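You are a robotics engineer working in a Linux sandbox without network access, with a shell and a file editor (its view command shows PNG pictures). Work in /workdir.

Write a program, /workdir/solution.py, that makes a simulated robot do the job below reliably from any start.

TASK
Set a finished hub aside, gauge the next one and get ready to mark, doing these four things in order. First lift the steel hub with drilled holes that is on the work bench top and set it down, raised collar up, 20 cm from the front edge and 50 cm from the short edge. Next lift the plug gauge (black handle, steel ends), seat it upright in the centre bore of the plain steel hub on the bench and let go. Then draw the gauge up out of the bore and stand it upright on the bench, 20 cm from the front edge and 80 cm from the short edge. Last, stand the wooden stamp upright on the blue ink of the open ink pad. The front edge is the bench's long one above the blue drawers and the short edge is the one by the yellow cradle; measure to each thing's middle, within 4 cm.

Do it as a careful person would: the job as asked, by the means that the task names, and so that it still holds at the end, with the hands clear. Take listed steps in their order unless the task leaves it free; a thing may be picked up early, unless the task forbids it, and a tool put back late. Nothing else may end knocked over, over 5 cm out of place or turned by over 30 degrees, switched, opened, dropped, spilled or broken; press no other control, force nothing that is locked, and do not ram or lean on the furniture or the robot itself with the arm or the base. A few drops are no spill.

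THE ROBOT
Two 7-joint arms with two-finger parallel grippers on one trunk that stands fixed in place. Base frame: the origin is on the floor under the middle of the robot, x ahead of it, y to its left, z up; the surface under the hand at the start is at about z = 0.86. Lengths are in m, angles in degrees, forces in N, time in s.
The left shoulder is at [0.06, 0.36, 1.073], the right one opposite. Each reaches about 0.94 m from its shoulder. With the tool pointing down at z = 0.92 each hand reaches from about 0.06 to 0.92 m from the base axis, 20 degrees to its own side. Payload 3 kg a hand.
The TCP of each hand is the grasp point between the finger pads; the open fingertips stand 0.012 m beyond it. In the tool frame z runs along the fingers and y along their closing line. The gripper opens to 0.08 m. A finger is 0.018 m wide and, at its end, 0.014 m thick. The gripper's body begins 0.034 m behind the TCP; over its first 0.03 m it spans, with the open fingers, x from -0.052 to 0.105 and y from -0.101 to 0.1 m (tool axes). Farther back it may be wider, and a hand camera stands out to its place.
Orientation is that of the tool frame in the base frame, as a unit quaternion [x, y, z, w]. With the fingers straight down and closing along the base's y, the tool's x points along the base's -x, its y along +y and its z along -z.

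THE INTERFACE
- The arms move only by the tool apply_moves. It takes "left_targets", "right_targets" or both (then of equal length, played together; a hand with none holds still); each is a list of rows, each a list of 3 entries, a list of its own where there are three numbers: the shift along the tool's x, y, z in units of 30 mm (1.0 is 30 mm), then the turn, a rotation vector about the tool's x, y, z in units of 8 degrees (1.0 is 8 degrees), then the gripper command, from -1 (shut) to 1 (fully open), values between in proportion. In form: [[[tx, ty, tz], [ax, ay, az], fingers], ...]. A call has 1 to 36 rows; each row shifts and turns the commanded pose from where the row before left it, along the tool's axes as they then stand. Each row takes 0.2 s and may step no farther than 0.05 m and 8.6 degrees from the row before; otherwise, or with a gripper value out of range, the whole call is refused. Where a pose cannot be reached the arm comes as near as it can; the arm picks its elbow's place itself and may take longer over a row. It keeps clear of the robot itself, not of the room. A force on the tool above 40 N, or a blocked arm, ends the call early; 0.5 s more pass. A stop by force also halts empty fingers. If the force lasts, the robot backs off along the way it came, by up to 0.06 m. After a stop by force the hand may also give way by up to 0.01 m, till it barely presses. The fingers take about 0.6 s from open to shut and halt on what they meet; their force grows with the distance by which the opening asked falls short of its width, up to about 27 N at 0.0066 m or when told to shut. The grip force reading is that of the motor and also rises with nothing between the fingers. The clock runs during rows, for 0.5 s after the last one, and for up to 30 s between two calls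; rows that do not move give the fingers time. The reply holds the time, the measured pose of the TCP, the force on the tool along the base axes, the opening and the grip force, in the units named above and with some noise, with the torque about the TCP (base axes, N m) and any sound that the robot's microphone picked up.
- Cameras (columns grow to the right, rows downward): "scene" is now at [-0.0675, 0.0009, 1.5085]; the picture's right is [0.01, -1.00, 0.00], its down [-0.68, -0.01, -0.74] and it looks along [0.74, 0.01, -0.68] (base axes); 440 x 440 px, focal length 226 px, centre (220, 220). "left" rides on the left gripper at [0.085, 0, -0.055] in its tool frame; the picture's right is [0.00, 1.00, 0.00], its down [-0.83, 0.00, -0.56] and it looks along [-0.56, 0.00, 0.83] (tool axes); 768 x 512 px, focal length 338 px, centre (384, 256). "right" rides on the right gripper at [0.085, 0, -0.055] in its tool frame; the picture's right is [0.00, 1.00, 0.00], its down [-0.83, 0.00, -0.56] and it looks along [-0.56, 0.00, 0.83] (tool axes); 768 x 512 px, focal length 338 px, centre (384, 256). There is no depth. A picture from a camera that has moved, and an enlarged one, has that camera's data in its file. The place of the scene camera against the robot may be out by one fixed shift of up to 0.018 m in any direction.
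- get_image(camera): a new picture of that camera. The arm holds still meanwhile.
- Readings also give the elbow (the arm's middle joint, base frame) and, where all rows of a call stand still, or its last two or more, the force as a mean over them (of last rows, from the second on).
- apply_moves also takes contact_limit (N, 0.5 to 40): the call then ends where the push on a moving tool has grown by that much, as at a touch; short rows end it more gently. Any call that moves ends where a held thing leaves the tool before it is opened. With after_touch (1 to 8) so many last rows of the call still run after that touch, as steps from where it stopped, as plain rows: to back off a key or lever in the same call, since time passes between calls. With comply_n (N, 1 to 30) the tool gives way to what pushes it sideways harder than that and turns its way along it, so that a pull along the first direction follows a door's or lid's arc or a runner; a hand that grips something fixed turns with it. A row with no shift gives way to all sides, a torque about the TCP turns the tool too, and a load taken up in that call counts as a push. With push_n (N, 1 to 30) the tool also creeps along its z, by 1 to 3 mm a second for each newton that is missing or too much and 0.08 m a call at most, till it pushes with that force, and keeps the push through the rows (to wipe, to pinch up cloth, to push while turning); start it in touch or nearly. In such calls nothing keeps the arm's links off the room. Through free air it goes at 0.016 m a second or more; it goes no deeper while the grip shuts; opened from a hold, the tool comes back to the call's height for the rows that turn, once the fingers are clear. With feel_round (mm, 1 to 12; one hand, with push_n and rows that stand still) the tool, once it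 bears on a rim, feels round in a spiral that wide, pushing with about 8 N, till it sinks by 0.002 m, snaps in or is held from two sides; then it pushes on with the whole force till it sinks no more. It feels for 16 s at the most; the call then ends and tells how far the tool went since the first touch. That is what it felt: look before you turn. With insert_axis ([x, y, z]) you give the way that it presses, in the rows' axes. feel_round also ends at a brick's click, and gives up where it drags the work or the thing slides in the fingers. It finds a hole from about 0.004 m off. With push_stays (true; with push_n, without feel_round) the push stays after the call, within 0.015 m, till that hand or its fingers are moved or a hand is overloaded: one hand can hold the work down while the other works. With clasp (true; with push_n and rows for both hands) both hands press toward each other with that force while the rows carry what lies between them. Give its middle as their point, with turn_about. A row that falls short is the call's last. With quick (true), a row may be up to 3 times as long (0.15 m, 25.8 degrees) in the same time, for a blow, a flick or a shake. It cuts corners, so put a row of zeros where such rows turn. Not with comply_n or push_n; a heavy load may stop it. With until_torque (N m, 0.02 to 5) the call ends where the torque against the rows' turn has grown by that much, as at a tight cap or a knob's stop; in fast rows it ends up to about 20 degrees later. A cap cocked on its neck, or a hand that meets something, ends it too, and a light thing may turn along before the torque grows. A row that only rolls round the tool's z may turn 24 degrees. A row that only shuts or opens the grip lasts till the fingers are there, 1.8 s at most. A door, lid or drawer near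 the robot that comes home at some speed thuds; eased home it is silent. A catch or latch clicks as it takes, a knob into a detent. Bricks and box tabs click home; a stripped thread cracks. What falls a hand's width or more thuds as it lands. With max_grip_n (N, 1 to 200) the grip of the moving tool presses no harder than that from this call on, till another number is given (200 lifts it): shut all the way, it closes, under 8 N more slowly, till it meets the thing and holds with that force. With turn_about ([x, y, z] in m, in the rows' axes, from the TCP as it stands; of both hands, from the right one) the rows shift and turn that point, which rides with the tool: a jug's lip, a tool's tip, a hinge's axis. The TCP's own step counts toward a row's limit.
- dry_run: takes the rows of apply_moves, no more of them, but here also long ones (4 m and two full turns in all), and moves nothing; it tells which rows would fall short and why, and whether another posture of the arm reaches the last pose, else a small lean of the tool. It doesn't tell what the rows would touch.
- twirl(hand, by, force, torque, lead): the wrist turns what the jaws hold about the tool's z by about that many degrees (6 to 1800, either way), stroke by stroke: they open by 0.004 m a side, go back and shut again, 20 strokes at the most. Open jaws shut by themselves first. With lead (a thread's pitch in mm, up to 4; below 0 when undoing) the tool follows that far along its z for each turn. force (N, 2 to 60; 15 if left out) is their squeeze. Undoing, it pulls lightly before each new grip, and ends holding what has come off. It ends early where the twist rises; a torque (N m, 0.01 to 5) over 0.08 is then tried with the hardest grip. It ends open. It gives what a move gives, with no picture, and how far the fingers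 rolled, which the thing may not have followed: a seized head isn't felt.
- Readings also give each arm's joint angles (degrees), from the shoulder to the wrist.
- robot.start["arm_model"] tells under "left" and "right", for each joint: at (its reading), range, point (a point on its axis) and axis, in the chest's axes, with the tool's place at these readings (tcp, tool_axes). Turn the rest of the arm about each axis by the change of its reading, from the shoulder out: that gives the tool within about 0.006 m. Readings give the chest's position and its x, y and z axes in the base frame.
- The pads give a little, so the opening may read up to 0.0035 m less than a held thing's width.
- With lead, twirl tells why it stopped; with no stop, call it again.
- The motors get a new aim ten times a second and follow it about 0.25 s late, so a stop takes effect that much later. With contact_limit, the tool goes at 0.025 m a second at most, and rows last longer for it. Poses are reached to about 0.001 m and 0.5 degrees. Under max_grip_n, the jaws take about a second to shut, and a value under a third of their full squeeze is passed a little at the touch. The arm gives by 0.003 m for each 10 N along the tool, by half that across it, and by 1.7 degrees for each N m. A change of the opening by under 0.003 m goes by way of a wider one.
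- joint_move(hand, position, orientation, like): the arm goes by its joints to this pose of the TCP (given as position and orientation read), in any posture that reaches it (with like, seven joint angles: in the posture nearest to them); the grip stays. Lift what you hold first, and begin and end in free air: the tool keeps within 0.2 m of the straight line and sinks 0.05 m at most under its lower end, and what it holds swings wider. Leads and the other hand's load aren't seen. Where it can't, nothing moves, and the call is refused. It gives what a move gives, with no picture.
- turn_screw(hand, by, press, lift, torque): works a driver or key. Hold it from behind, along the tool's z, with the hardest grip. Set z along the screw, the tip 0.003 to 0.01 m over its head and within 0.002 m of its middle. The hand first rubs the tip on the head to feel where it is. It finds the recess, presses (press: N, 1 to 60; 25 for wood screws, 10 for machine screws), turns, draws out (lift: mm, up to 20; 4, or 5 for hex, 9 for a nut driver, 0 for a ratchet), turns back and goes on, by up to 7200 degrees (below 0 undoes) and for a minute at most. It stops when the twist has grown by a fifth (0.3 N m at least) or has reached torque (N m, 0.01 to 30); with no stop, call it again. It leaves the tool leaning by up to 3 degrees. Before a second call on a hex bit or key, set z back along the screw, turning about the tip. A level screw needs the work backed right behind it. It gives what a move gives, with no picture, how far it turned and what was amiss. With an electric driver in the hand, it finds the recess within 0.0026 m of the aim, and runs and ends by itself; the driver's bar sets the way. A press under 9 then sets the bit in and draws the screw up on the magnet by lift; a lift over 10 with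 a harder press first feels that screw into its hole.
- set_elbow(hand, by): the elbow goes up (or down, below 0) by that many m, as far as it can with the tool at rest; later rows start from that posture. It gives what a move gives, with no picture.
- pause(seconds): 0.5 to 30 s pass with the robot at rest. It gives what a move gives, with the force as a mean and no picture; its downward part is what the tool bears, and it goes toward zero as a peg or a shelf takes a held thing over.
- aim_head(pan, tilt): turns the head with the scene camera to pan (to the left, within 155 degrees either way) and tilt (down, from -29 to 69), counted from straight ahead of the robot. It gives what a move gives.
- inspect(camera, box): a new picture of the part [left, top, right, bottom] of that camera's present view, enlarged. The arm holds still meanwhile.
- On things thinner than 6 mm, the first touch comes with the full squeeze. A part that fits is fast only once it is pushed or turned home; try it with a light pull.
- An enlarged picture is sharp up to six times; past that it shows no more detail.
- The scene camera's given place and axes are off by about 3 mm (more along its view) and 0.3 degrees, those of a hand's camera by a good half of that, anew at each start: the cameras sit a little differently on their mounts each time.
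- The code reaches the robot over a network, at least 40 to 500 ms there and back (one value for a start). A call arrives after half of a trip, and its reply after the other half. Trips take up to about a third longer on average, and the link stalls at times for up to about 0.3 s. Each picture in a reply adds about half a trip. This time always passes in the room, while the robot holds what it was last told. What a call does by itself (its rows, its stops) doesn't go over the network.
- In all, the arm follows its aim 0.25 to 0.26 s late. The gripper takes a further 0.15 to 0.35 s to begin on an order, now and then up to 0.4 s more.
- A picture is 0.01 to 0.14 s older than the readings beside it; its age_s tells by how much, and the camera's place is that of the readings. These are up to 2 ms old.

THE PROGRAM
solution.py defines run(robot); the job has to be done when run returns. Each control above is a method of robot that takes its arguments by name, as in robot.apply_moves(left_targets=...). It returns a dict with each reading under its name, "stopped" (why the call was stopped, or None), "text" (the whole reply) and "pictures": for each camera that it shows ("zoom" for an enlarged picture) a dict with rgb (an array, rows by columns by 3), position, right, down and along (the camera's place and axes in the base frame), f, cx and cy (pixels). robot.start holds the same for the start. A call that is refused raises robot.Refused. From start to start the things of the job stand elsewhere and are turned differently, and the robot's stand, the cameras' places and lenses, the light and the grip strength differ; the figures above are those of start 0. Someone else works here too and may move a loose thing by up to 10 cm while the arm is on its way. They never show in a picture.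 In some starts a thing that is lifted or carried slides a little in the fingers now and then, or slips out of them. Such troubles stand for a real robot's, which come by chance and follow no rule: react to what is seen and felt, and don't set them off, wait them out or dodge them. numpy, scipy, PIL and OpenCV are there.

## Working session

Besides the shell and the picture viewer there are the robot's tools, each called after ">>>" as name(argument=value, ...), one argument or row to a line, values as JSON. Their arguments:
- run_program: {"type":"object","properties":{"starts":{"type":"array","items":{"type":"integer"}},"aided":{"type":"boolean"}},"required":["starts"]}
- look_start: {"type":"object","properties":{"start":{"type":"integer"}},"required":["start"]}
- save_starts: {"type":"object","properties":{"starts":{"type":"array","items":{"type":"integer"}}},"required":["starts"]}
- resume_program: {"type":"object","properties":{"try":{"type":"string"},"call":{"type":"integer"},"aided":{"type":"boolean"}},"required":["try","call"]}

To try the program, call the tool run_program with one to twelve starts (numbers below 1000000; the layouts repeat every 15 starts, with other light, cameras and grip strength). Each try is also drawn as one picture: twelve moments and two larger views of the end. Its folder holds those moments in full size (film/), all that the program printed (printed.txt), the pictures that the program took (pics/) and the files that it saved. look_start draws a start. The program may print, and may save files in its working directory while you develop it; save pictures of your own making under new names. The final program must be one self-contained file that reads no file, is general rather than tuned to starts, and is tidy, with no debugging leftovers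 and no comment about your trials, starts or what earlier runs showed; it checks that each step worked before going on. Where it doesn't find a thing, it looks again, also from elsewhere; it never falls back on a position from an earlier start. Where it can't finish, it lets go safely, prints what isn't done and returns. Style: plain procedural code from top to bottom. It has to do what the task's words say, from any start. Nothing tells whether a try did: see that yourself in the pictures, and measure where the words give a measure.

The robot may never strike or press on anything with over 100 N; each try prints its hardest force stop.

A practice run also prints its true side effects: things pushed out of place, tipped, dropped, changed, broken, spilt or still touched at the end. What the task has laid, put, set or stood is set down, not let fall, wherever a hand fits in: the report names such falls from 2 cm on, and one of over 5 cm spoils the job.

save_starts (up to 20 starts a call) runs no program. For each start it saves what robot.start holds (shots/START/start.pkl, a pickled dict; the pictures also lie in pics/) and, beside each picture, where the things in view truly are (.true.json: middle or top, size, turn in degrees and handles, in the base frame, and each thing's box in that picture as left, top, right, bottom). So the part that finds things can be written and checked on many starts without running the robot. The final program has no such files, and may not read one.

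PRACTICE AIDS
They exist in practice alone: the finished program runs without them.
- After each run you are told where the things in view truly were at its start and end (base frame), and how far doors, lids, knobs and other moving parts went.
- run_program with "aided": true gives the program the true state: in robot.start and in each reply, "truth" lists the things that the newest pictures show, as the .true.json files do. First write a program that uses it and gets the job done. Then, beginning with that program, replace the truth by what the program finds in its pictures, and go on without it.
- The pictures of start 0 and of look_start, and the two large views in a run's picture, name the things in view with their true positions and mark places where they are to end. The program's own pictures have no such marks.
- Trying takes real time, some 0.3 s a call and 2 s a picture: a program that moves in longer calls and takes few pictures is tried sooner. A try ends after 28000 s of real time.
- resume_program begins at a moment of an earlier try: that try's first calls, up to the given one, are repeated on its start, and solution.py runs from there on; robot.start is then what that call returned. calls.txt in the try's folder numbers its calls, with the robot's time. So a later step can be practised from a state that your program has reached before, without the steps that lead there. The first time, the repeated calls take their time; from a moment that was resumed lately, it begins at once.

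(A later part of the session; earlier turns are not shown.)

```bash
cd /workdir && cat src/p5_robot.py src/p6_plans.py
```

```text
# ---------------------------------------------------------------- moving and looking

OPEN, SHUT = 1.0, -1.0

# Left position, right position and lean: one view of the bench's front, three for stereo.
SURVEY = [((0.38, 0.56, 1.25), (0.38, -0.27, 1.25), -12),
          ((0.43, 0.36, 1.27), (0.43, -0.23, 1.27), 24),
          ((0.47, 0.28, 1.32), (0.47, -0.31, 1.32), 24),
          ((0.50, 0.36, 1.37), (0.50, -0.23, 1.37), 24)]


def measured(job, hand):
    reading = job["reading"]
    return np.array(reading[hand + "_position"]), Rotation.from_quat(reading[hand + "_orientation"]).as_matrix()


def joint_angles(job, hand):
    return np.radians(job["reading"][hand + "_joint angles"])


def finger_gap(job, hand):
    return job["reading"][hand + "_finger_gap"]


def rows_along(start, path, grip):
    rows = []
    for pose in path:
        shift, rotation = compose(inverse(start), pose)
        rows.append([(shift / 0.03).tolist(),
                     (Rotation.from_matrix(rotation).as_rotvec(degrees=True) / 8).tolist(), grip])
        start = pose
    return rows


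def follow(job, paths, touch=None, yielding=False):
    """Move the hands along their paths. Returns whether a touch of that force ended the move."""
    options = {} if touch is None else {"contact_limit": touch}
    if yielding:
        options["comply_n"] = 1
    length = max(map(len, paths.values()))
    for first in range(0, length, 36):
        parts = {hand: (path + path[-1:] * (length - len(path)))[first:first + 36] for hand, path in paths.items()}
        rows = {hand + "_targets": rows_along(job["aim"][hand], part, job["grip"][hand])
                for hand, part in parts.items()}
        job["reading"] = job["robot"].apply_moves(**rows, **options)
        stopped = job["reading"]["stopped"]
        reached = {hand: measured(job, hand) for hand in parts}
        goals = {hand: part[-1] for hand, part in parts.items()}
        astray = any(np.linalg.norm(reached[hand][0] - goal[0]) > 0.025
                     or Rotation.from_matrix(reached[hand][1].T @ goal[1]).magnitude() > np.radians(5)
                     for hand, goal in goals.items())
        job["aim"].update(reached if stopped or astray or yielding else goals)
        if stopped and "as much as was asked" in stopped:
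            return True
        if stopped or astray:
            raise Trouble(stopped or "a hand fell short of its pose")
    return False


def move(job, hand, goal, step=0.028, touch=None):
    return follow(job, {hand: line(job["arms"][hand], job["aim"][hand], goal, step) + [goal]}, touch)


def move_exactly(job, hand, goal, step=0.028, touch=None):
    """Move from where the hand is measured to be, which takes out what it has fallen short by."""
    job["aim"][hand] = measured(job, hand)
    return move(job, hand, goal, step, touch)


def slide(job, hand, rise, touch):
    """Move straight up or down, giving way sideways so that a plug does not bind in its bore."""
    steps = np.linspace(0, rise, max(int(abs(rise) / 0.002), 1) + 1)[1:]
    return follow(job, {hand: [shifted(job["aim"][hand], step * UP) for step in steps]}, touch, yielding=True)


def set_grip(job, hand, grip):
    if job["grip"][hand] != grip:
        job["grip"][hand] = grip
        follow(job, {hand: [job["aim"][hand]]})


def borne_weight(job, hand):
    job["reading"] = job["robot"].pause(seconds=0.5)
    return -job["reading"][hand + "_mean force"][2]


def in_reach(job, hand, path):
    """The robot's own verdict on a path from where the hand is."""
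    picked = [path[i] for i in np.unique(np.linspace(0, len(path) - 1, 34).round().astype(int))]
    try:
        reply = job["robot"].dry_run(**{hand + "_targets": rows_along(job["aim"][hand], picked, job["grip"][hand])})
    except job["robot"].Refused:
        return True
    return "short" not in reply["text"]


def park(job, hand):
    """Take an empty hand out of the way, and untwist the arm if its shoulder has wound up."""
    arm, rest = job["arms"][hand], rest_pose(hand)
    if np.linalg.norm(job["aim"][hand][0] - rest[0]) > 0.01:
        follow(job, {hand: travel_path(arm, job["aim"][hand], rest)})
        if abs(joint_angles(job, hand)[2]) > np.radians(60):
            try:
                job["reading"] = job["robot"].joint_move(
                    hand=hand, position=rest[0].tolist(), like=np.degrees(arm["at"]).tolist(),
                    orientation=Rotation.from_matrix(rest[1]).as_quat().tolist())
                job["aim"][hand] = measured(job, hand)
            except job["robot"].Refused:
                print(f"The {hand} arm keeps its posture.")


def take_view(job, hand):
    picture = job["robot"].get_image(camera=hand)["pictures"][hand]
    return make_view(picture, finger_gap(job, hand), job["lens"][hand])


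def find(name, views, middle, reach):
    if name.endswith("hub"):
        hubs = [hub for hub in find_hubs(views, middle, reach) if (hub["holes"] > 0.2) == (name == "drilled hub")]
        return dict(hubs[0], rotation=np.eye(3)) if hubs else None
    return {"gauge": find_gauge, "stamp": find_stamp, "ink": find_ink}[name](views, middle, reach)


def find_again(job, name, view):
    """Find a thing anew in a view; returns how far it is from where it was thought to be."""
    known = job["things"][name]
    found = find(name, [view], known["origin"], 0.14)
    if found is None:
        raise Trouble(f"the {name} is not in sight where it was")
    job["things"][name] = found
    return flat_distance(found["origin"], known["origin"])


def survey_views(job, offset):
    views = {hand: [] for hand in HANDS}
    for *positions, lean in SURVEY:
        goals = [(np.add(position, offset), tool_rotation(0, lean)) for position in positions]
        follow(job, {hand: line(job["arms"][hand], job["aim"][hand], goal) + [goal]
                     for hand, goal in zip(HANDS, goals)})
        for hand in HANDS:
            views[hand].append(take_view(job, hand))
    return views


def survey(job, wanted):
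    """Look over the bench with both hands, from other places too if a wanted thing is missing."""
    job["things"] = {}
    for offset in ((0, 0, 0), (-0.06, -0.1, -0.03), (0.06, 0.1, 0.02)):
        views = survey_views(job, offset)
        if "field" not in job:
            for hand in HANDS:
                job["lens"][hand].update(calibrate_lens(views[hand], job["lens"][hand]))
                views[hand] = [make_view(view["picture"], view["gap"], job["lens"][hand]) for view in views[hand]]
        job["bench"] = job.get("bench") or find_bench([views[hand][0] for hand in HANDS])
        for name in THINGS:
            found = job["things"].get(name) or find(name, views["left"] + views["right"], on_bench((0.7, 0)), 0.7)
            if found:
                job["things"][name] = found
        points = [confirmed(stereo_points(views[hand][2], views[hand][1::2]), views[hand][2],
                            views[hand][:1] + views[other]) for hand, other in zip(HANDS, HANDS[::-1])]
        job["field"] = distance_field(height_map(np.vstack(points), thing_spheres(job, ())))
        if job["bench"] and all(name in job["things"] for name in wanted):
            return
    missing = [name for name in wanted if name not in job["things"]]
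    raise Trouble("not found: " + (", ".join(missing) or "the bench's edges"))


# ---------------------------------------------------------------- choosing grasps and routes

OVER_COLLAR = 0.047

# Where each thing is gripped, the gap and the command that hold it, the leans of the hand by
# preference, and the push that tells that the thing is down. The hub is too heavy for the pads,
# so the fingers are spread inside its bore, where their backs bite harder.
GRIPS = {
    "drilled hub": {"height": 0.030, "gap": 0.014, "hold": OPEN, "leans": (0, 5, 10, 16), "touch": 22},
    "gauge": {"height": 0.129, "gap": 0.046, "hold": SHUT, "leans": (20, 12, 30, 40, 50, 58), "touch": 5},
    "stamp": {"height": 0.059, "gap": 0.031, "hold": SHUT, "leans": (15, 0, 30, 45), "touch": 3},
}

# Extra height and sideways detour of a carry.
ROUTES = [(0, 0), (0, 0.07), (0, -0.07), (0, 0.15), (0, -0.15), (0.035, 0), (0.08, 0), (0.15, 0)]


def thing_pose(job, name):
    return job["things"][name]["origin"], job["things"][name]["rotation"]


def upright(rotation):
    return rotation[2, 2] > 0.9


def backed_off(pose):
    """The pose from which the hand comes at a grasp, and from which it sees the thing."""
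    lean = angle_between(pose[1][:, 2], -UP)
    return shifted(pose, -(0.08 + lean / 700) * pose[1][:, 2])


def grasp_options(job, hand, name):
    """Grasps of a standing thing, each with a cost."""
    origin, rotation = thing_pose(job, name)
    radial = bearing(origin - job["arms"][hand]["points"][0])
    leans = GRIPS[name]["leans"]
    options = []
    for way, lean in itertools.product(range(-105, 106, 15), leans):
        grasp = (origin + GRIPS[name]["height"] * UP, tool_rotation(radial + way, lean))
        options.append({"hand": hand, "grasp": grasp, "middle": origin,
                        "held": compose(inverse(grasp), (origin, rotation)),
                        "cost": abs(way) / 60 + 4 * abs(lean - leans[0]) / np.ptp(leans)})
    return options


def best_grasps(job, hand, name, count):
    arm = job["arms"][hand]
    if flat_distance(job["things"][name]["origin"], arm["points"][0]) > 0.95:
        return []
    options = grasp_options(job, hand, name)
    for option in options:
        hover = backed_off(option["grasp"])
        option["approach"] = travel_path(arm, job["aim"][hand], hover) + line(arm, hover, option["grasp"])
    costs, angles = rate(job, hand, [option["approach"] for option in options], joint_angles(job, hand), [name])
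    for option, cost, end in zip(options, costs, angles):
        option.update(cost=option["cost"] + cost, angles=end)
    return sorted([option for option in options if option["cost"] < 100], key=lambda option: option["cost"])[:count]


def best_carries(job, hand, name, starts, target):
    """Routes from some starts to above a target, cheapest first.

    A target has its place, the things that it lies on or in, the height from which to set down,
    and for a thing that is to be aligned, the direction of its long side.
    """
    options = []
    for start in starts:
        spins = [(spin, abs(spin) / 60) for spin in range(-120, 121, 20)]
        if "along" in target:
            square = target["along"] - bearing((start["grasp"][1] @ start["held"][1])[:, 0])
            spins = [(spin + off, abs(spin) / 120 + abs(off) / 8) for spin in (square % 180, square % 180 - 180)
                     for off in (0, -12, 12)]
        least = max(target["place"][2] + target["above"], target.get("clear", 0)) - start["middle"][2]
        for (spin, cost), (extra, detour) in itertools.product(spins, ROUTES):
            path = carry_path(start["grasp"], start["middle"], target["place"] + target["above"] * UP,
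                              spin, max(least, 0) + extra, detour)
            ending = [shifted(path[-1], -target["above"] * UP)] * 2
            options.append(dict(start, carry=path, ending=ending,
                                cost=start["cost"] + cost + 40 * extra + 6 * abs(detour)))
    if not options:
        return []
    loads = np.array([placed(SPHERES[name.split()[-1]], option["held"]) for option in options])
    costs, _ = rate(job, hand, [option["carry"] + option["ending"] for option in options],
                    np.array([option["angles"] for option in options]), [name, *target["on"]], loads)
    for option, cost in zip(options, costs):
        option["cost"] += cost
    return sorted([option for option in options if option["cost"] < 100], key=lambda option: option["cost"])


def plan_transfer(job, name, target):
    """The best hand, grasp and route that take a thing to a target, or None."""
    plans = []
    for hand in HANDS:
        if flat_distance(target["place"], job["arms"][hand]["points"][0]) < 0.95:
            for count in (6, 30):
                routes = best_carries(job, hand, name, best_grasps(job, hand, name, count), target)
                if routes:
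                    break
            plans += list({id(route["grasp"]): route for route in routes[::-1]}.values())
    for plan in sorted(plans, key=lambda plan: plan["cost"])[:12]:
        if in_reach(job, plan["hand"], plan["approach"] + plan["carry"] + plan["ending"]):
            return plan
    return None


def free_spot(job, name, wish, reach):
    """A place near the wished one where a thing has room."""
    steps = np.linspace(-reach, reach, 15)
    spots = level_grid(wish[0] + steps, wish[1] + steps, 0.0).reshape(-1, 3)
    spots = spots[(np.linalg.norm(spots - wish, axis=1) <= reach + 1e-6) & over_bench(job["bench"], spots, 0.08)]
    spheres = SPHERES[name.split()[-1]]
    room = (clearance(job, spots[:, None] + spheres[:, :3], thing_spheres(job, [name])) - spheres[:, 3]).min(1)
    return spots[np.argmax(np.minimum(room, reach) - 0.4 * np.linalg.norm(spots - wish, axis=1))]
```

```bash
cd /workdir && cat src/p7_steps.py; cat dev/log.py dev/resume.py dev/exp10.py
```

```text
# ---------------------------------------------------------------- handling

def go_to(job, hand, pose):
    """Bring an empty hand to a pose, with the other one out of the way."""
    park(job, HANDS[1 - HANDS.index(hand)])
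    follow(job, {hand: travel_path(job["arms"][hand], job["aim"][hand], pose) + [pose]})


def still_held(job):
    held = job["held"]
    return bool(held) and abs(finger_gap(job, held["hand"]) - GRIPS[held["name"]]["gap"]) < 0.007


def check_grip(job):
    if not still_held(job):
        raise Trouble(f"the {job['held']['name']} is not in the fingers")


def close_in(job, name, plan):
    """Come at a thing, looking at it twice on the way, and grip it. False if it has been moved."""
    hand, hover = plan["hand"], backed_off(plan["grasp"])
    planned = job["things"][name]["rotation"][:, 2]
    go_to(job, hand, hover)
    for share in (0.45, 0.0):
        find_again(job, name, take_view(job, hand))
        origin, rotation = thing_pose(job, name)
        if flat_distance(origin, plan["middle"]) > 0.015 or angle_between(rotation[:, 2], planned) > 12:
            move(job, hand, hover)
            return False
        grasp = shifted(plan["grasp"], origin - plan["middle"])
        if share:
            move_exactly(job, hand, shifted(grasp, share * (hover[0] - plan["grasp"][0])), 0.015)
    set_grip(job, hand, -GRIPS[name]["hold"])
    if move_exactly(job, hand, grasp, 0.006, touch=8):
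        raise Trouble(f"the fingers met something on their way to the {name}")
    job["held"] = {"hand": hand, "name": name, "pose": compose(inverse(grasp), (origin, rotation))}
    set_grip(job, hand, GRIPS[name]["hold"])
    check_grip(job)
    return True


def pick_up(job, name, target_of):
    """Grip a thing in a way that lets the hand take it to its target. Returns that hand."""
    for _ in range(5):
        if not upright(job["things"][name]["rotation"]):
            raise Trouble(f"the {name} is lying")
        plan = plan_transfer(job, name, target_of(job))
        if plan is None:
            raise Trouble(f"no clear way to move the {name}")
        if close_in(job, name, plan):
            return plan["hand"]
    raise Trouble(f"the {name} does not stay in place")


def held_pose(job):
    return compose(job["aim"][job["held"]["hand"]], job["held"]["pose"])


def carry(job, target, short=0.0):
    """Take the held thing to just above a target, or that far short of it."""
    hand, name = job["held"]["hand"], job["held"]["name"]
    start = {"grasp": job["aim"][hand], "angles": joint_angles(job, hand), "held": job["held"]["pose"],
             "middle": held_pose(job)[0], "cost": 0.0}
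    for route in best_carries(job, hand, name, [start], target)[:8]:
        if in_reach(job, hand, route["carry"] + route["ending"]):
            path = [pose for pose in route["carry"] if flat_distance(pose[0], route["carry"][-1][0]) >= short]
            follow(job, {hand: path + path[-1:]})
            check_grip(job)
            return
    raise Trouble(f"no clear way to carry the {name}")


def look_at_held(job):
    """Measure how the gauge or the stamp sits in the fingers; gives the view with it masked."""
    hand, name = job["held"]["hand"], job["held"]["name"]
    view = take_view(job, hand)
    fit, hulls = (fit_held_gauge, gauge_hulls) if name == "gauge" else (fit_held_stamp, stamp_hulls)
    pose, score = fit(view, *compose(view["pose"], job["held"]["pose"]))
    if score < 0.25:
        raise Trouble(f"the {name} is not seen in the fingers")
    job["held"]["pose"] = compose(inverse(view["pose"]), pose)
    covered = cv2.dilate(silhouette(view, hulls(*pose)), np.ones((9, 9)))
    view = make_view(view["picture"], view["gap"], job["lens"][hand])
    view["free"] *= 1 - covered
    return view


def standing_at(job, place, spin=0.0):
    """The tool's pose in which the held thing stands upright at a place."""
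    rotation = held_pose(job)[1]
    level = turn(UP, spin) @ turn(np.cross(rotation[:, 2], UP), angle_between(rotation[:, 2], UP)) @ rotation
    return compose((place, level), inverse(job["held"]["pose"]))


def set_down(job, target, spin=0.0):
    """Level the held thing above a target, lower it until it is borne, and let go."""
    hand, name = job["held"]["hand"], job["held"]["name"]
    move(job, hand, standing_at(job, target["place"] + target["above"] * UP, spin), 0.01)
    if not move(job, hand, standing_at(job, target["place"] - 0.012 * UP), 0.005, touch=GRIPS[name]["touch"]):
        raise Trouble(f"nothing bears the {name}")
    if held_pose(job)[0][2] > target["place"][2] + 0.012:
        raise Trouble(f"the {name} met something on its way down")
    let_go(job, hand)


def let_go(job, hand):
    """Release the grip and draw the hand back, so that it sees what it has left."""
    if job["held"] and job["held"]["hand"] == hand:
        set_grip(job, hand, -GRIPS[job["held"]["name"]]["hold"] if still_held(job) else OPEN)
        job["held"] = None
        follow(job, {hand: [job["aim"][hand]] * 2})
    move(job, hand, shifted(backed_off(job["aim"][hand]), 0.015 * UP), 0.01)
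    set_grip(job, hand, OPEN)


def check_standing(job, hand, name, place, tolerance):
    job["things"][name] = {"origin": place, "rotation": np.eye(3)}
    if find_again(job, name, take_view(job, hand)) > tolerance or not upright(job["things"][name]["rotation"]):
        raise Trouble(f"the {name} does not stand where it should")


# ---------------------------------------------------------------- the four steps

def hub_target(job):
    return {"place": free_spot(job, "drilled hub", bench_point(job["bench"], 0.2, 0.5), 0.02),
            "on": [], "above": 0.054}


def set_hub_aside(job):
    hand = pick_up(job, "drilled hub", hub_target)
    target = hub_target(job)
    move(job, hand, shifted(job["aim"][hand], target["above"] * UP), 0.005)
    if borne_weight(job, hand) < 22:
        raise Trouble("the hub does not hang on the hand")
    carry(job, target)
    set_down(job, target)
    check_standing(job, hand, "drilled hub", target["place"], 0.018)


def bore_target(job):
    return {"place": job["things"]["plain hub"]["origin"], "on": ["plain hub"], "above": OVER_COLLAR}


def bench_target(job, place):
    target = {"place": place, "on": [], "above": 0.026}
    if flat_distance(job["things"]["gauge"]["origin"], job["things"]["plain hub"]["origin"]) < HUB_RADIUS:
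        target.update(on=["plain hub"], clear=BENCH_Z + OVER_COLLAR)
    return target


def stand_gauge(job, wish, reach):
    """Lift the gauge, from the bore or the bench, and stand it on the bench near a wished place."""
    def target_of(job):
        return bench_target(job, free_spot(job, "gauge", wish, reach))

    hand = pick_up(job, "gauge", target_of)
    target = target_of(job)
    if target["on"]:
        draw_up(job, hand)
    carry(job, target)
    look_at_held(job)
    set_down(job, target)
    check_standing(job, hand, "gauge", target["place"], 0.018)


def look_at_bore(job, hand):
    """Hold the gauge beside the plain hub's collar and measure both. Returns the bore's place."""
    for _ in range(4):
        target = bore_target(job)
        if flat_distance(held_pose(job)[0], target["place"]) > 0.1:
            carry(job, target, 0.08)
        side, fingers = job["aim"][hand][1][:, 1], job["aim"][hand][1][:, 2]
        aside = 0.066 * side * np.sign(side @ (held_pose(job)[0] - target["place"]))
        place = target["place"] + target["above"] * UP + aside - 0.085 * fingers * (1, 1, 0)
        move(job, hand, standing_at(job, place), 0.012)
        view = look_at_held(job)
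        if find_again(job, "plain hub", view) < 0.03:
            return fit_bore(view, job["things"]["plain hub"]["origin"])
    raise Trouble("the plain hub does not stay in place")


def try_bore(job, hand, place):
    """Lower the gauge into the bore, taken to be at that place. Returns whether it is seated."""
    for height in (0.041, 0.038):
        if move_exactly(job, hand, standing_at(job, place + height * UP), 0.012, touch=4):
            return False
    for force in (10, 14, 18):
        slide(job, hand, BENCH_Z - 0.006 - held_pose(job)[0][2], force)
        if not 0.004 < held_pose(job)[0][2] - BENCH_Z < 0.029:
            break
    else:
        look_at_held(job)
    return held_pose(job)[0][2] < BENCH_Z + 0.004


def draw_up(job, hand):
    """Raise the gauge out of the bore, or off its rim, until it hangs clear of the collar."""
    for _ in range(4):
        if held_pose(job)[0][2] > BENCH_Z + 0.031:
            move(job, hand, standing_at(job, on_bench(held_pose(job)[0], OVER_COLLAR)), 0.006)
            return
        slide(job, hand, BENCH_Z + OVER_COLLAR - held_pose(job)[0][2], 20)
        check_grip(job)
        look_at_held(job)
    raise Trouble("the gauge sticks in the bore")


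def gauge_the_hub(job):
    if plan_transfer(job, "gauge", bore_target(job)) is None:
        stand_gauge(job, bench_point(job["bench"], 0.33, 0.82), 0.07)
    hand = pick_up(job, "gauge", bore_target)
    for radius, first in ((0.002, 0), (0.002, 60), (0.0036, 30), (0.0036, 90)):
        bore = look_at_bore(job, hand)
        draw_up(job, hand)
        for nudge in [np.zeros(3)] + [radius * heading(first + way) for way in (0, 120, 240)]:
            if try_bore(job, hand, bore + nudge):
                let_go(job, hand)
                check_standing(job, hand, "gauge", bore, 0.008)
                return
            draw_up(job, hand)
    raise Trouble("the gauge does not go into the bore")


def put_gauge_back(job):
    stand_gauge(job, bench_point(job["bench"], 0.2, 0.8), 0.02)


def ink_target(job):
    origin, rotation = thing_pose(job, "ink")
    return {"place": origin, "on": ["ink"], "above": 0.016, "along": bearing(rotation[:, 0])}


def ink_the_stamp(job):
    hand = pick_up(job, "stamp", ink_target)
    for _ in range(4):
        carry(job, ink_target(job))
        moved = find_again(job, "ink", look_at_held(job))
        target = ink_target(job)
        askew = (target["along"] - bearing(held_pose(job)[1][:, 0]) + 90) % 180 - 90
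        if moved < 0.02 and abs(askew) < 25:
            break
    else:
        raise Trouble("the ink pad does not stay in place")
    set_down(job, target, askew - np.clip(askew, -10, 10))
    found = find_stamp([take_view(job, hand)], target["place"], 0.1, INK_HEIGHT)
    if not found or not upright(found["rotation"]) or flat_distance(found["origin"], target["place"]) > 0.012:
        raise Trouble("the stamp does not stand on the ink")
    job["things"]["stamp"] = found


def clear_hands(job):
    """Set down whatever is held, open the fingers and take the hands away."""
    try:
        if still_held(job):
            hand, name = job["held"]["hand"], job["held"]["name"]
            move(job, hand, shifted(job["aim"][hand], -0.2 * UP), 0.005, touch=GRIPS[name]["touch"])
    except Trouble as trouble:
        print("While setting down:", trouble)
    for hand in HANDS:
        try:
            if job["grip"][hand] == SHUT or job["aim"][hand][0][2] < BENCH_Z + 0.16:
                let_go(job, hand)
            park(job, hand)
        except Trouble as trouble:
            print("While drawing back:", trouble)


STEPS = [("set the drilled hub aside", set_hub_aside, ["drilled hub"]),
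         ("seat the gauge in the plain hub", gauge_the_hub, ["gauge", "plain hub"]),
         ("stand the gauge on the bench", put_gauge_back, ["gauge", "plain hub"]),
         ("stand the stamp on the ink", ink_the_stamp, ["stamp", "ink"])]


def run(robot):
    start = robot.start
    job = {"robot": robot, "reading": start, "held": None, "things": {}, "grip": dict.fromkeys(HANDS, OPEN),
           "arms": {hand: read_arm(start, hand) for hand in HANDS}}
    job["aim"] = {hand: (measured(job, hand)[0], job["arms"][hand]["tool"]) for hand in HANDS}
    job["lens"] = {hand: new_lens(start["pictures"][hand], job["aim"][hand]) for hand in HANDS}
    for number, (label, step, needed) in enumerate(STEPS):
        for attempt in range(5):
            try:
                if attempt or any(name not in job["things"] for name in needed):
                    survey(job, needed)
                step(job)
                break
            except (Trouble, robot.Refused) as trouble:
                print(f"Trying to {label}: {trouble}")
                clear_hands(job)
        else:
            print("Not done:", "; ".join(label for label, _, _ in STEPS[number:]))
            return
    clear_hands(job)
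    print("All four steps are done.")


# ================= dev logging (not part of the final program)
import pickle as _pk, builtins as _b, time as _time
def _log(*a):
    with open('log.txt', 'a') as f: _b.print(*a, file=f)
def print(*a):
    _log('SAY', *a); _b.print(*a)
_run = run
class _Spy:
    def __init__(self, robot):
        self.r = robot; self.start = robot.start; self.Refused = robot.Refused; self.truth = {}; self.n = 0; self.calls = 0; self.t = 0
        self.see(robot.start, quiet=True)
    def see(self, reply, quiet=False):
        for t in reply.get('truth', []):
            k = t['name'] + ('_top' if 'top' in t else '')
            if k not in ('drilled steel hub', 'plain steel hub', 'bore plug gauge', 'rubber stamp', 'ink pad_top'): continue
            v = (t.get('centre', t.get('top')), t.get('yaw'), t.get('tilt'))
            o = self.truth.get(k)
            if o and not quiet and (np.linalg.norm(np.subtract(o[0], v[0])) > 0.0015 or abs((o[2] or 0) - (v[2] or 0)) > 1): _log('      TRUTH', k, o, '->', v)
            self.truth[k] = v
    def __getattr__(self, name):
        def call(**k):
            reply = getattr(self.r, name)(**k); self.calls += 1
            if name == 'get_image':
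                self.n += 1; self.see(reply)
                h = k['camera']
                if _JOB and 'field' in _JOB[0]:
                    _pk.dump(dict(picture=reply['pictures'][h], truth=dict(self.truth), lens=_JOB[0]['lens'][h], gap=finger_gap(_JOB[0], h), held=_JOB[0]['held'], things=_JOB[0]['things']), open(f'v{self.n:02d}.pkl', 'wb'))
            elif name == 'dry_run':
                if 'every row' not in reply['text']: _log('      dry:', reply['text'][:230])
            else:
                self.t = reply['t']
                if name == 'joint_move': _log('   JM', k['hand'], reply['t'], reply[k['hand'] + '_position'], reply[k['hand'] + '_joint angles'], reply['text'][:150])
                for h in HANDS:
                    if h + '_targets' in k and len([x for x in k if 'targets' in x]) == 1 or name == 'pause' and _JOB[0]['held'] and _JOB[0]['held']['hand'] == h:
                        _log(f"   #{self.calls} t={reply['t']} {h[0]} n={len(k.get(h+'_targets',[]))} {k.get('contact_limit','')} {np.round(np.array(reply[h+'_position'])*1000,1)} F{np.round(reply.get(h+'_mean force', reply[h+'_wrist_force']),1)} gap {reply[h+'_finger_gap']*1000:.1f} N{reply[h+'_grip_force']:.0f} {_short(reply['stopped'])}", [(x, reply[x]) for x in reply if 'sound' in x or 'hear' in x] or '')
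            return reply
        return call
_JOB = []
def _short(t): return '' if not t else 'TOUCH' + t.split()[3] if 'as much as was asked' in t else 'STOP ' + t[:110]
_fit_bore = fit_bore
def fit_bore(view, origin):
    b = _fit_bore(view, origin); tr = _JOB[0]['robot'].truth.get('plain steel hub')
    _log('  BORE', np.round(b * 1000, 1), 'err', np.round((b[:2] - tr[0][:2]) * 1000, 1) if tr else ''); return b
_TN = {'drilled hub': 'drilled steel hub', 'plain hub': 'plain steel hub', 'gauge': 'bore plug gauge', 'stamp': 'rubber stamp', 'ink': 'ink pad_top'}
_survey = survey
def survey(job, wanted):
    _JOB[:] = [job]
    _survey(job, wanted)
    _log('SURVEY', {n: (np.round(t['origin'][:2], 3).tolist(), round(float(t['rotation'][2, 2]), 1), round(t['score'], 2)) for n, t in job['things'].items()}, np.round(job['bench']['corner'], 3))
    _pk.dump({k: v for k, v in job.items() if k not in ('robot',)}, open(f"job{job['robot'].n:02d}.pkl", 'wb'))
_find_again = find_again
def find_again(job, name, view):
    d = _find_again(job, name, view); t = job['things'][name]; tr = job['robot'].truth.get(_TN[name])
    _log(f"  SEE v{job['robot'].n:02d} {name} {np.round(t['origin'], 4)} moved {d*1000:.1f} score {t['score']:.2f}", 'err', np.round((t['origin'][:2] - tr[0][:2]) * 1000, 1) if tr else '')
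    return d
_look_at_held = look_at_held
def look_at_held(job):
    before = job['held']['pose']; v = _look_at_held(job); after = job['held']['pose']; n = job['held']['name']
    a, b = compose(v['pose'], before), compose(v['pose'], after); tr = job['robot'].truth.get(_TN[n])
    _log(f"  HELD v{job['robot'].n:02d} {n} shift {np.round((b[0]-a[0])*1000,1)} tilt {angle_between(b[1][:,2],UP):.1f}", 'err', np.round((b[0] + b[1][:, 2] * (0.07 if n == 'gauge' else 0.039) - tr[0]) * 1000, 1) if tr else '', tr)
    return v
_plan_transfer = plan_transfer
def plan_transfer(job, name, target):
    p = _plan_transfer(job, name, target)
    _log('PLAN', name, p and f"{p['hand']} cost {p['cost']:.1f} lean {angle_between(p['grasp'][1][:,2],-UP):.0f} cam {bearing(p['grasp'][1][:,0]):.0f} q{np.round(np.degrees(p['angles'])).astype(int)}")
    return p
def run(robot):
    np.set_printoptions(suppress=True, linewidth=200)
    spy = _Spy(robot); t0 = _time.process_time(); _run(spy); _log('CPU', round(_time.process_time() - t0)); _log('END t', spy.t, 'calls', spy.calls, 'pics', spy.n)

def load_job(robot, folder, jobfile, vfile=None, grips=None):
    np.set_printoptions(suppress=True, precision=2, linewidth=200)
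    job = _pk.load(open(f'/workdir/runs/{folder}/{jobfile}.pkl', 'rb'))
    spy = _Spy(robot); job.update(robot=spy, reading=robot.start); _JOB[:] = [job]
    if vfile:
        d = _pk.load(open(f'/workdir/runs/{folder}/{vfile}.pkl', 'rb')); job.update(held=d['held'], things=d['things'])
    if 'left_position' not in robot.start: job['reading'] = robot.pause(seconds=0.5)
    job['aim'] = {h: measured(job, h) for h in HANDS}
    job['grip'] = dict(dict.fromkeys(HANDS, OPEN), **(grips or {}))
    return job

def run(robot):
    h = "right"
    job = load_job(robot, '026_start4', 'job08', 'v14', {h: SHUT})
    bore = on_bench((0.6999, -0.2473))
    def state(tag):
        r = job["reading"]; p = measured(job, h); hp = compose(p, job['held']['pose'])
        F = np.array(r.get(h + '_mean force', r[h + '_wrist_force']))
        print(f"  {tag} t {r['t']} plug {(hp[0]-bore)*1000} axis {np.degrees(hp[1][:2,2])} F {F} M {np.array(r[h+'_moment'])}", (r['stopped'] or '')[31:60])
    def press(path, force, **k):
        job['reading'] = robot.apply_moves(right_targets=rows_along(job['aim'][h], path, SHUT), push_n=force, insert_axis=(job['aim'][h][1].T @ -UP).tolist(), **k)
        job['aim'][h] = measured(job, h)
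    def height(): return held_pose(job)[0][2] - BENCH_Z
    def about(c, R, g): return (c + R @ (g[0] - c), R @ g[1])
    def cone(amp, n=18):
        c = held_pose(job)[0]; g = standing_at(job, c)
        return [about(c, turn(heading(i * 60), amp * np.sin(np.pi * (i + 1) / (n + 1)) ** 0.5), g) for i in range(n)] + [g]
    def twist(amp, n=16):
        c = held_pose(job)[0]; g = job['aim'][h]
        return [about(c, turn(UP, amp * np.sin((i + 1) * np.pi / 4)), g) for i in range(n)]
    def regrip():
        set_grip(job, h, OPEN); follow(job, {h: [job['aim'][h]]})
        t = [t for t in robot.get_image(camera=h)['truth'] if t['name'] == 'bore plug gauge'][0]; print('   truth', t['centre'], t['tilt'])
        g = (bore + 0.129 * UP, job['aim'][h][1]); g = standing_at(job, bore); g = (bore + 0.129 * UP, g[1])
        move_exactly(job, h, g, 0.01); set_grip(job, h, SHUT)
        p = measured(job, h); job['held']['pose'] = held_square(p, (bore, np.eye(3))); job['aim'][h] = p
        slide(job, h, 0.047, 20); state('out')
    def held_square(p, thing):
        o, R = compose(inverse(p), thing); a = R[:, 2]; b = unit(a * (1, 0, 1))
        S = turn(np.cross(a, b), angle_between(a, b)); top = o + 0.129 * a
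        return top * (1, 0, 1) - 0.129 * b, S @ R
    trials = [((0, 0), 'cone'), ((0, 0), 'cone'), ((1.5, 0), 'cone'), ((0, -1.5), 'cone'), ((1.5, 0), 'twist'), ((0, -1.5), 'twist'), ((-1.5, 0), 'twist'), ((0, 1.5), 'cone')]
    for tilt, how in trials:
        print('tilt', tilt, how)
        try:
            R = Rotation.from_rotvec((*tilt, 0), degrees=True).as_matrix()
            for nudge in ((0, 0), (1.2, 0), (-1.2, 0), (0, 1.2), (0, -1.2)):
                for z in (0.041, 0.038):
                    c = bore + z * UP + (*np.array(nudge) / 1000, 0)
                    move_exactly(job, h, about(c, R, standing_at(job, c)), 0.012)
                state('over')
                slide(job, h, -0.042, 8); state('enter')
                if height() < 0.031: break
                slide(job, h, 0.008, 20)
            for i in range(3):
                if height() < 0.003: break
                if how == 'cone' or i == 2:
                    # the cone is centred on the wrong (tilted) axis, as it would be if the tilt were unknown
                    c = held_pose(job)[0]; press([about(c, R, p) for p in cone(1.5)], 10); state('cone')
                else:
                    press(twist(8), 10, comply_n=1); state('twist')
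            if height() > 0.003: print('  NOT SEATED')
            regrip()
        except (Trouble, robot.Refused) as t:
            print('  trouble', t); return
```

```bash
cd /workdir && ls runs | tail -20 && cat dev/load.py && for s in 1 2 3 4; do echo == $s; grep -E "HELD|BORE|SAY|PLAN" runs/026_start$s/log.txt | cut -c1-200; done
```

```text
020_start1
021_start1
022_start0
022_start2
022_start3
022_start4
022_start5
022_start6
022_start7
022_start8
023_start1
024_start1
025_start1
026_start1
026_start2
026_start3
026_start4
027_start4
028_start4
029_start4
import pickle,glob,numpy as np,cv2,time,sys
np.set_printoptions(precision=4,suppress=True,linewidth=200)
exec(''.join(open(f).read() for f in sorted(glob.glob('/workdir/src/p*.py'))))
def start_lens(st,h):
    m=st['arm_model'][h]; C=np.array(st['chest axes']).T
    pose=(np.array(st[h+'_position']),Rotation.from_matrix(C@np.array(m['tool_axes']).T).as_matrix())
    return new_lens(st['pictures'][h],pose)
def survey_views(s,cal=True):
    d=pickle.load(open(f'/workdir/data/survey{s}.pkl','rb')); st=pickle.load(open(f'/workdir/shots/{s}/start.pkl','rb'))
    out=[];lens={}
    for h in HANDS:
        V=[v[1] for v in d['views'] if v[0]==h]
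        lens[h]=start_lens(st,h)
        lens[h].update(calibrate_lens([make_view(v,0.08,lens[h]) for v in V],lens[h]))
        if not cal: lens[h]['shift']*=0
        out.append([make_view(v,0.08,lens[h]) for v in V])
    return out,d['truth'],lens
def show(name,ims,cols=2,flip=True):
    ims=[np.clip(i,0,255).astype(np.uint8) for i in ims]
    ims=[np.dstack([i]*3) if i.ndim==2 else i for i in ims]
    if flip: ims=[i[::-1,::-1] for i in ims]
    while len(ims)%cols: ims.append(ims[0]*0)
    cv2.imwrite(f'/workdir/dev/{name}.png',np.vstack([np.hstack(ims[i:i+cols]) for i in range(0,len(ims),cols)])[...,::-1])
def mm(a,b): return np.round((np.array(a[:2])-np.array(b[:2]))*1000,1)
== 1
PLAN drilled hub left cost 0.0 lean 0 cam 171 q[ 1 36  9 95 -7 50  4]
PLAN gauge right cost 0.0 lean 20 cam -151 q[25 48  6 64 -6 48  3]
PLAN gauge right cost 0.0 lean 20 cam -151 q[25 48  6 64 -6 48  3]
  HELD v14 gauge shift [0.3 1.  1.8] tilt 1.2 err [0.1 0.6 0.6] ([0.692, -0.176, 0.975], -93.0, 0)
  BORE [ 753.2 -223.8  860. ] err [0.2 0.2]
PLAN gauge right cost 0.0 lean 20 cam -169 q[  5  23   6 106  -5  31   3]
  HELD v18 gauge shift [ 0.5 -0.2  1.2] tilt 1.2 err [ 1.9  0.7 -0.3] ([0.753, -0.225, 0.976], -93.0, 0)
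  HELD v19 gauge shift [-2.4  0.9  0.4] tilt 1.2 err [0.7 0.1 0.4] ([0.568, -0.027, 0.958], -93.0, 1)
PLAN stamp right cost 0.5 lean 15 cam -165 q[ 18   4  -3 145   1  16   0]
  HELD v23 stamp shift [ 2.   3.1 -2.1] tilt 1.4 err [ 1.6  3.7 -2. ] ([0.49, -0.419, 0.929], 159.0, 0)
SAY All four steps are done.
== 2
PLAN drilled hub left cost 1.5 lean 0 cam 167 q[ 10  25   3 113  -2  42   1]
SAY Trying to set the drilled hub aside: stopped in row 12 (left hand): the force on the tool passed its limit at 40 N (the readings are from after the stop); the commanded pose is now the measured on
PLAN drilled hub right cost 0.0 lean 0 cam -118 q[ 41  58  35  64 -32  67  13]
SAY Trying to set the drilled hub aside: nothing bears the drilled hub
SAY While setting down: stopped in row 7 (right hand): the force on the tool passed its limit at 40 N (the readings are from after the stop); the commanded pose is now the measured one
PLAN drilled hub left cost 2.9 lean 0 cam 173 q[ -4 -11  11 163   4  28  -3]
PLAN gauge right cost 2.3 lean 30 cam -147 q[ 14  53   5  59   7  39 -21]
PLAN gauge right cost 2.3 lean 30 cam -147 q[ 14  53   5  59   7  39 -21]
  HELD v42 gauge shift [-1.5 -1.  -0.2] tilt 0.3 err [-0.8 -1.3  1.8] ([0.649, -0.221, 0.975], -170.0, 0)
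  BORE [ 653.  -139.4  860. ] err [-0.   0.6]
PLAN gauge right cost 0.0 lean 20 cam -160 q[  2  13  18 122  -9  26   6]
  HELD v46 gauge shift [-0.4  0.1  0. ] tilt 2.0 err [0.7 0.1 0.6] ([0.651, -0.14, 0.976], -170.0, 2)
  HELD v47 gauge shift [-0.1  0.4 -0. ] tilt 0.1 err [-0.2  0.4 -0.1] ([0.422, 0.016, 0.955], -170.0, 0)
PLAN stamp right cost 7.7 lean 30 cam -51 q[  53  -26  -46  165   11   48 -125]
  HELD v51 stamp shift [-15.2  -8.7  -6.3] tilt 7.9 err [-10.7  -5.7  -9. ] ([0.358, -0.374, 0.93], 63.0, 1)
SAY All four steps are done.
== 3
PLAN drilled hub left cost 0.2 lean 0 cam 176 q[ 2 59  4 53 -4 68  1]
PLAN gauge left cost 0.0 lean 20 cam 155 q[ 11  12  14 124  -6  25   4]
PLAN gauge left cost 0.0 lean 20 cam 155 q[ 11  12  14 124  -6  25   4]
  HELD v14 gauge shift [ 1.8 -0.8  0.2] tilt 1.0 err [ 0.  -0.5  0.1] ([0.802, 0.06, 0.977], 108.0, 0)
  BORE [797.3 -14.  860. ] err [-0.7 -1. ]
PLAN gauge left cost 0.0 lean 20 cam 153 q[ 20  48  11  66 -10  47   5]
  HELD v18 gauge shift [-1.6  0.4 -0.6] tilt 1.9 err [-0.2  0.  -0.6] ([0.798, -0.014, 0.976], 109.0, 0)
  HELD v19 gauge shift [-0.1  0.3  4.2] tilt 3.4 err [-4.1  1.9  3.9] ([0.568, 0.018, 0.956], 109.0, 2)
PLAN stamp right cost 1.6 lean 15 cam -99 q[ 47  -5 -12 154  25  23 -68]
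  HELD v23 stamp shift [-0.3  6.7 -3.5] tilt 4.8 err [-0.9  3.6 -3.9] ([0.657, -0.375, 0.93], 115.0, 1)
SAY All four steps are done.
== 4
PLAN drilled hub left cost 22.6 lean 0 cam -156 q[13 39  9 90 -7 52 49]
PLAN gauge right cost 0.0 lean 20 cam -136 q[ 24  17  21 117 -12  28   8]
PLAN gauge right cost 0.0 lean 20 cam -136 q[ 24  17  21 117 -12  28   8]
  HELD v14 gauge shift [-0.6 -0.4  0. ] tilt 1.3 err [-0.5  0.7 -0.4] ([0.633, -0.223, 0.977], 7.0, 0)
  BORE [ 699.9 -247.3  860. ] err [-0.1 -0.3]
  HELD v15 gauge shift [ 0.3 -2.8  0.3] tilt 1.3 err [ 0.2 -0.8  0.4] ([0.7, -0.247, 0.951], 7.0, 1)
  HELD v16 gauge shift [-0.4  2.1 -0.2] tilt 0.4 err [0.3 0.8 0.3] ([0.7, -0.248, 0.978], 7.0, 1)
  HELD v17 gauge shift [-1.5 -0.9  0. ] tilt 0.9 err [-0.4  0.3  0.7] ([0.63, -0.223, 0.976], 7.0, 1)
  BORE [ 700.7 -247.2  860. ] err [ 0.7 -0.2]
  HELD v18 gauge shift [-2.1 -3.7  0.5] tilt 1.2 err [ 0.4 -0.3  1.3] ([0.699, -0.248, 0.952], 7.0, 1)
  HELD v19 gauge shift [-1.4  0.3 -0.4] tilt 1.3 err [0.5 0.3 0.6] ([0.699, -0.249, 0.976], 7.0, 1)
  HELD v20 gauge shift [ 0.2 -1.7  0. ] tilt 0.9 err [ 0.6 -0.8  0.4] ([0.698, -0.248, 0.956], 7.0, 2)
  HELD v21 gauge shift [-0.8  1.5 -0.4] tilt 0.1 err [0.5 0.9 0.6] ([0.699, -0.249, 0.975], 7.0, 1)
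  HELD v22 gauge shift [-0.2 -1.2  0. ] tilt 0.5 err [-0.   0.2  0.3] ([0.717, -0.321, 0.976], 7.0, 1)
  BORE [ 700.  -246.1  860. ] err [0.  0.9]
  HELD v23 gauge shift [ 0.8 -1.4 -0.1] tilt 1.1 err [ 1.8 -0.3  0.6] ([0.699, -0.247, 0.948], 6.0, 1)
  HELD v24 gauge shift [-2.1  0.8 -0. ] tilt 0.5 err [1.  0.2 0.4] ([0.699, -0.247, 0.976], 6.0, 1)
  HELD v25 gauge shift [-1.2 -1.2  0.3] tilt 0.4 err [ 0.2 -0.   0.4] ([0.717, -0.324, 0.976], 6.0, 1)
  BORE [ 700.2 -246.2  860. ] err [0.2 0.8]
SAY Trying to seat the gauge in the plain hub: the gauge does not go into the bore
SAY Trying to seat the gauge in the plain hub: not found: gauge
SAY Trying to seat the gauge in the plain hub: not found: gauge
SAY Trying to seat the gauge in the plain hub: not found: gauge
PLAN gauge right cost 0.0 lean 20 cam -171 q[-37  22  47 116 -31  31  20]
PLAN gauge right cost 0.0 lean 20 cam -171 q[-37  22  47 116 -31  31  20]
SAY Trying to seat the gauge in the plain hub: the gauge is not in sight where it was
SAY Not done: seat the gauge in the plain hub; stand the gauge on the bench; stand the stamp on the ink
```

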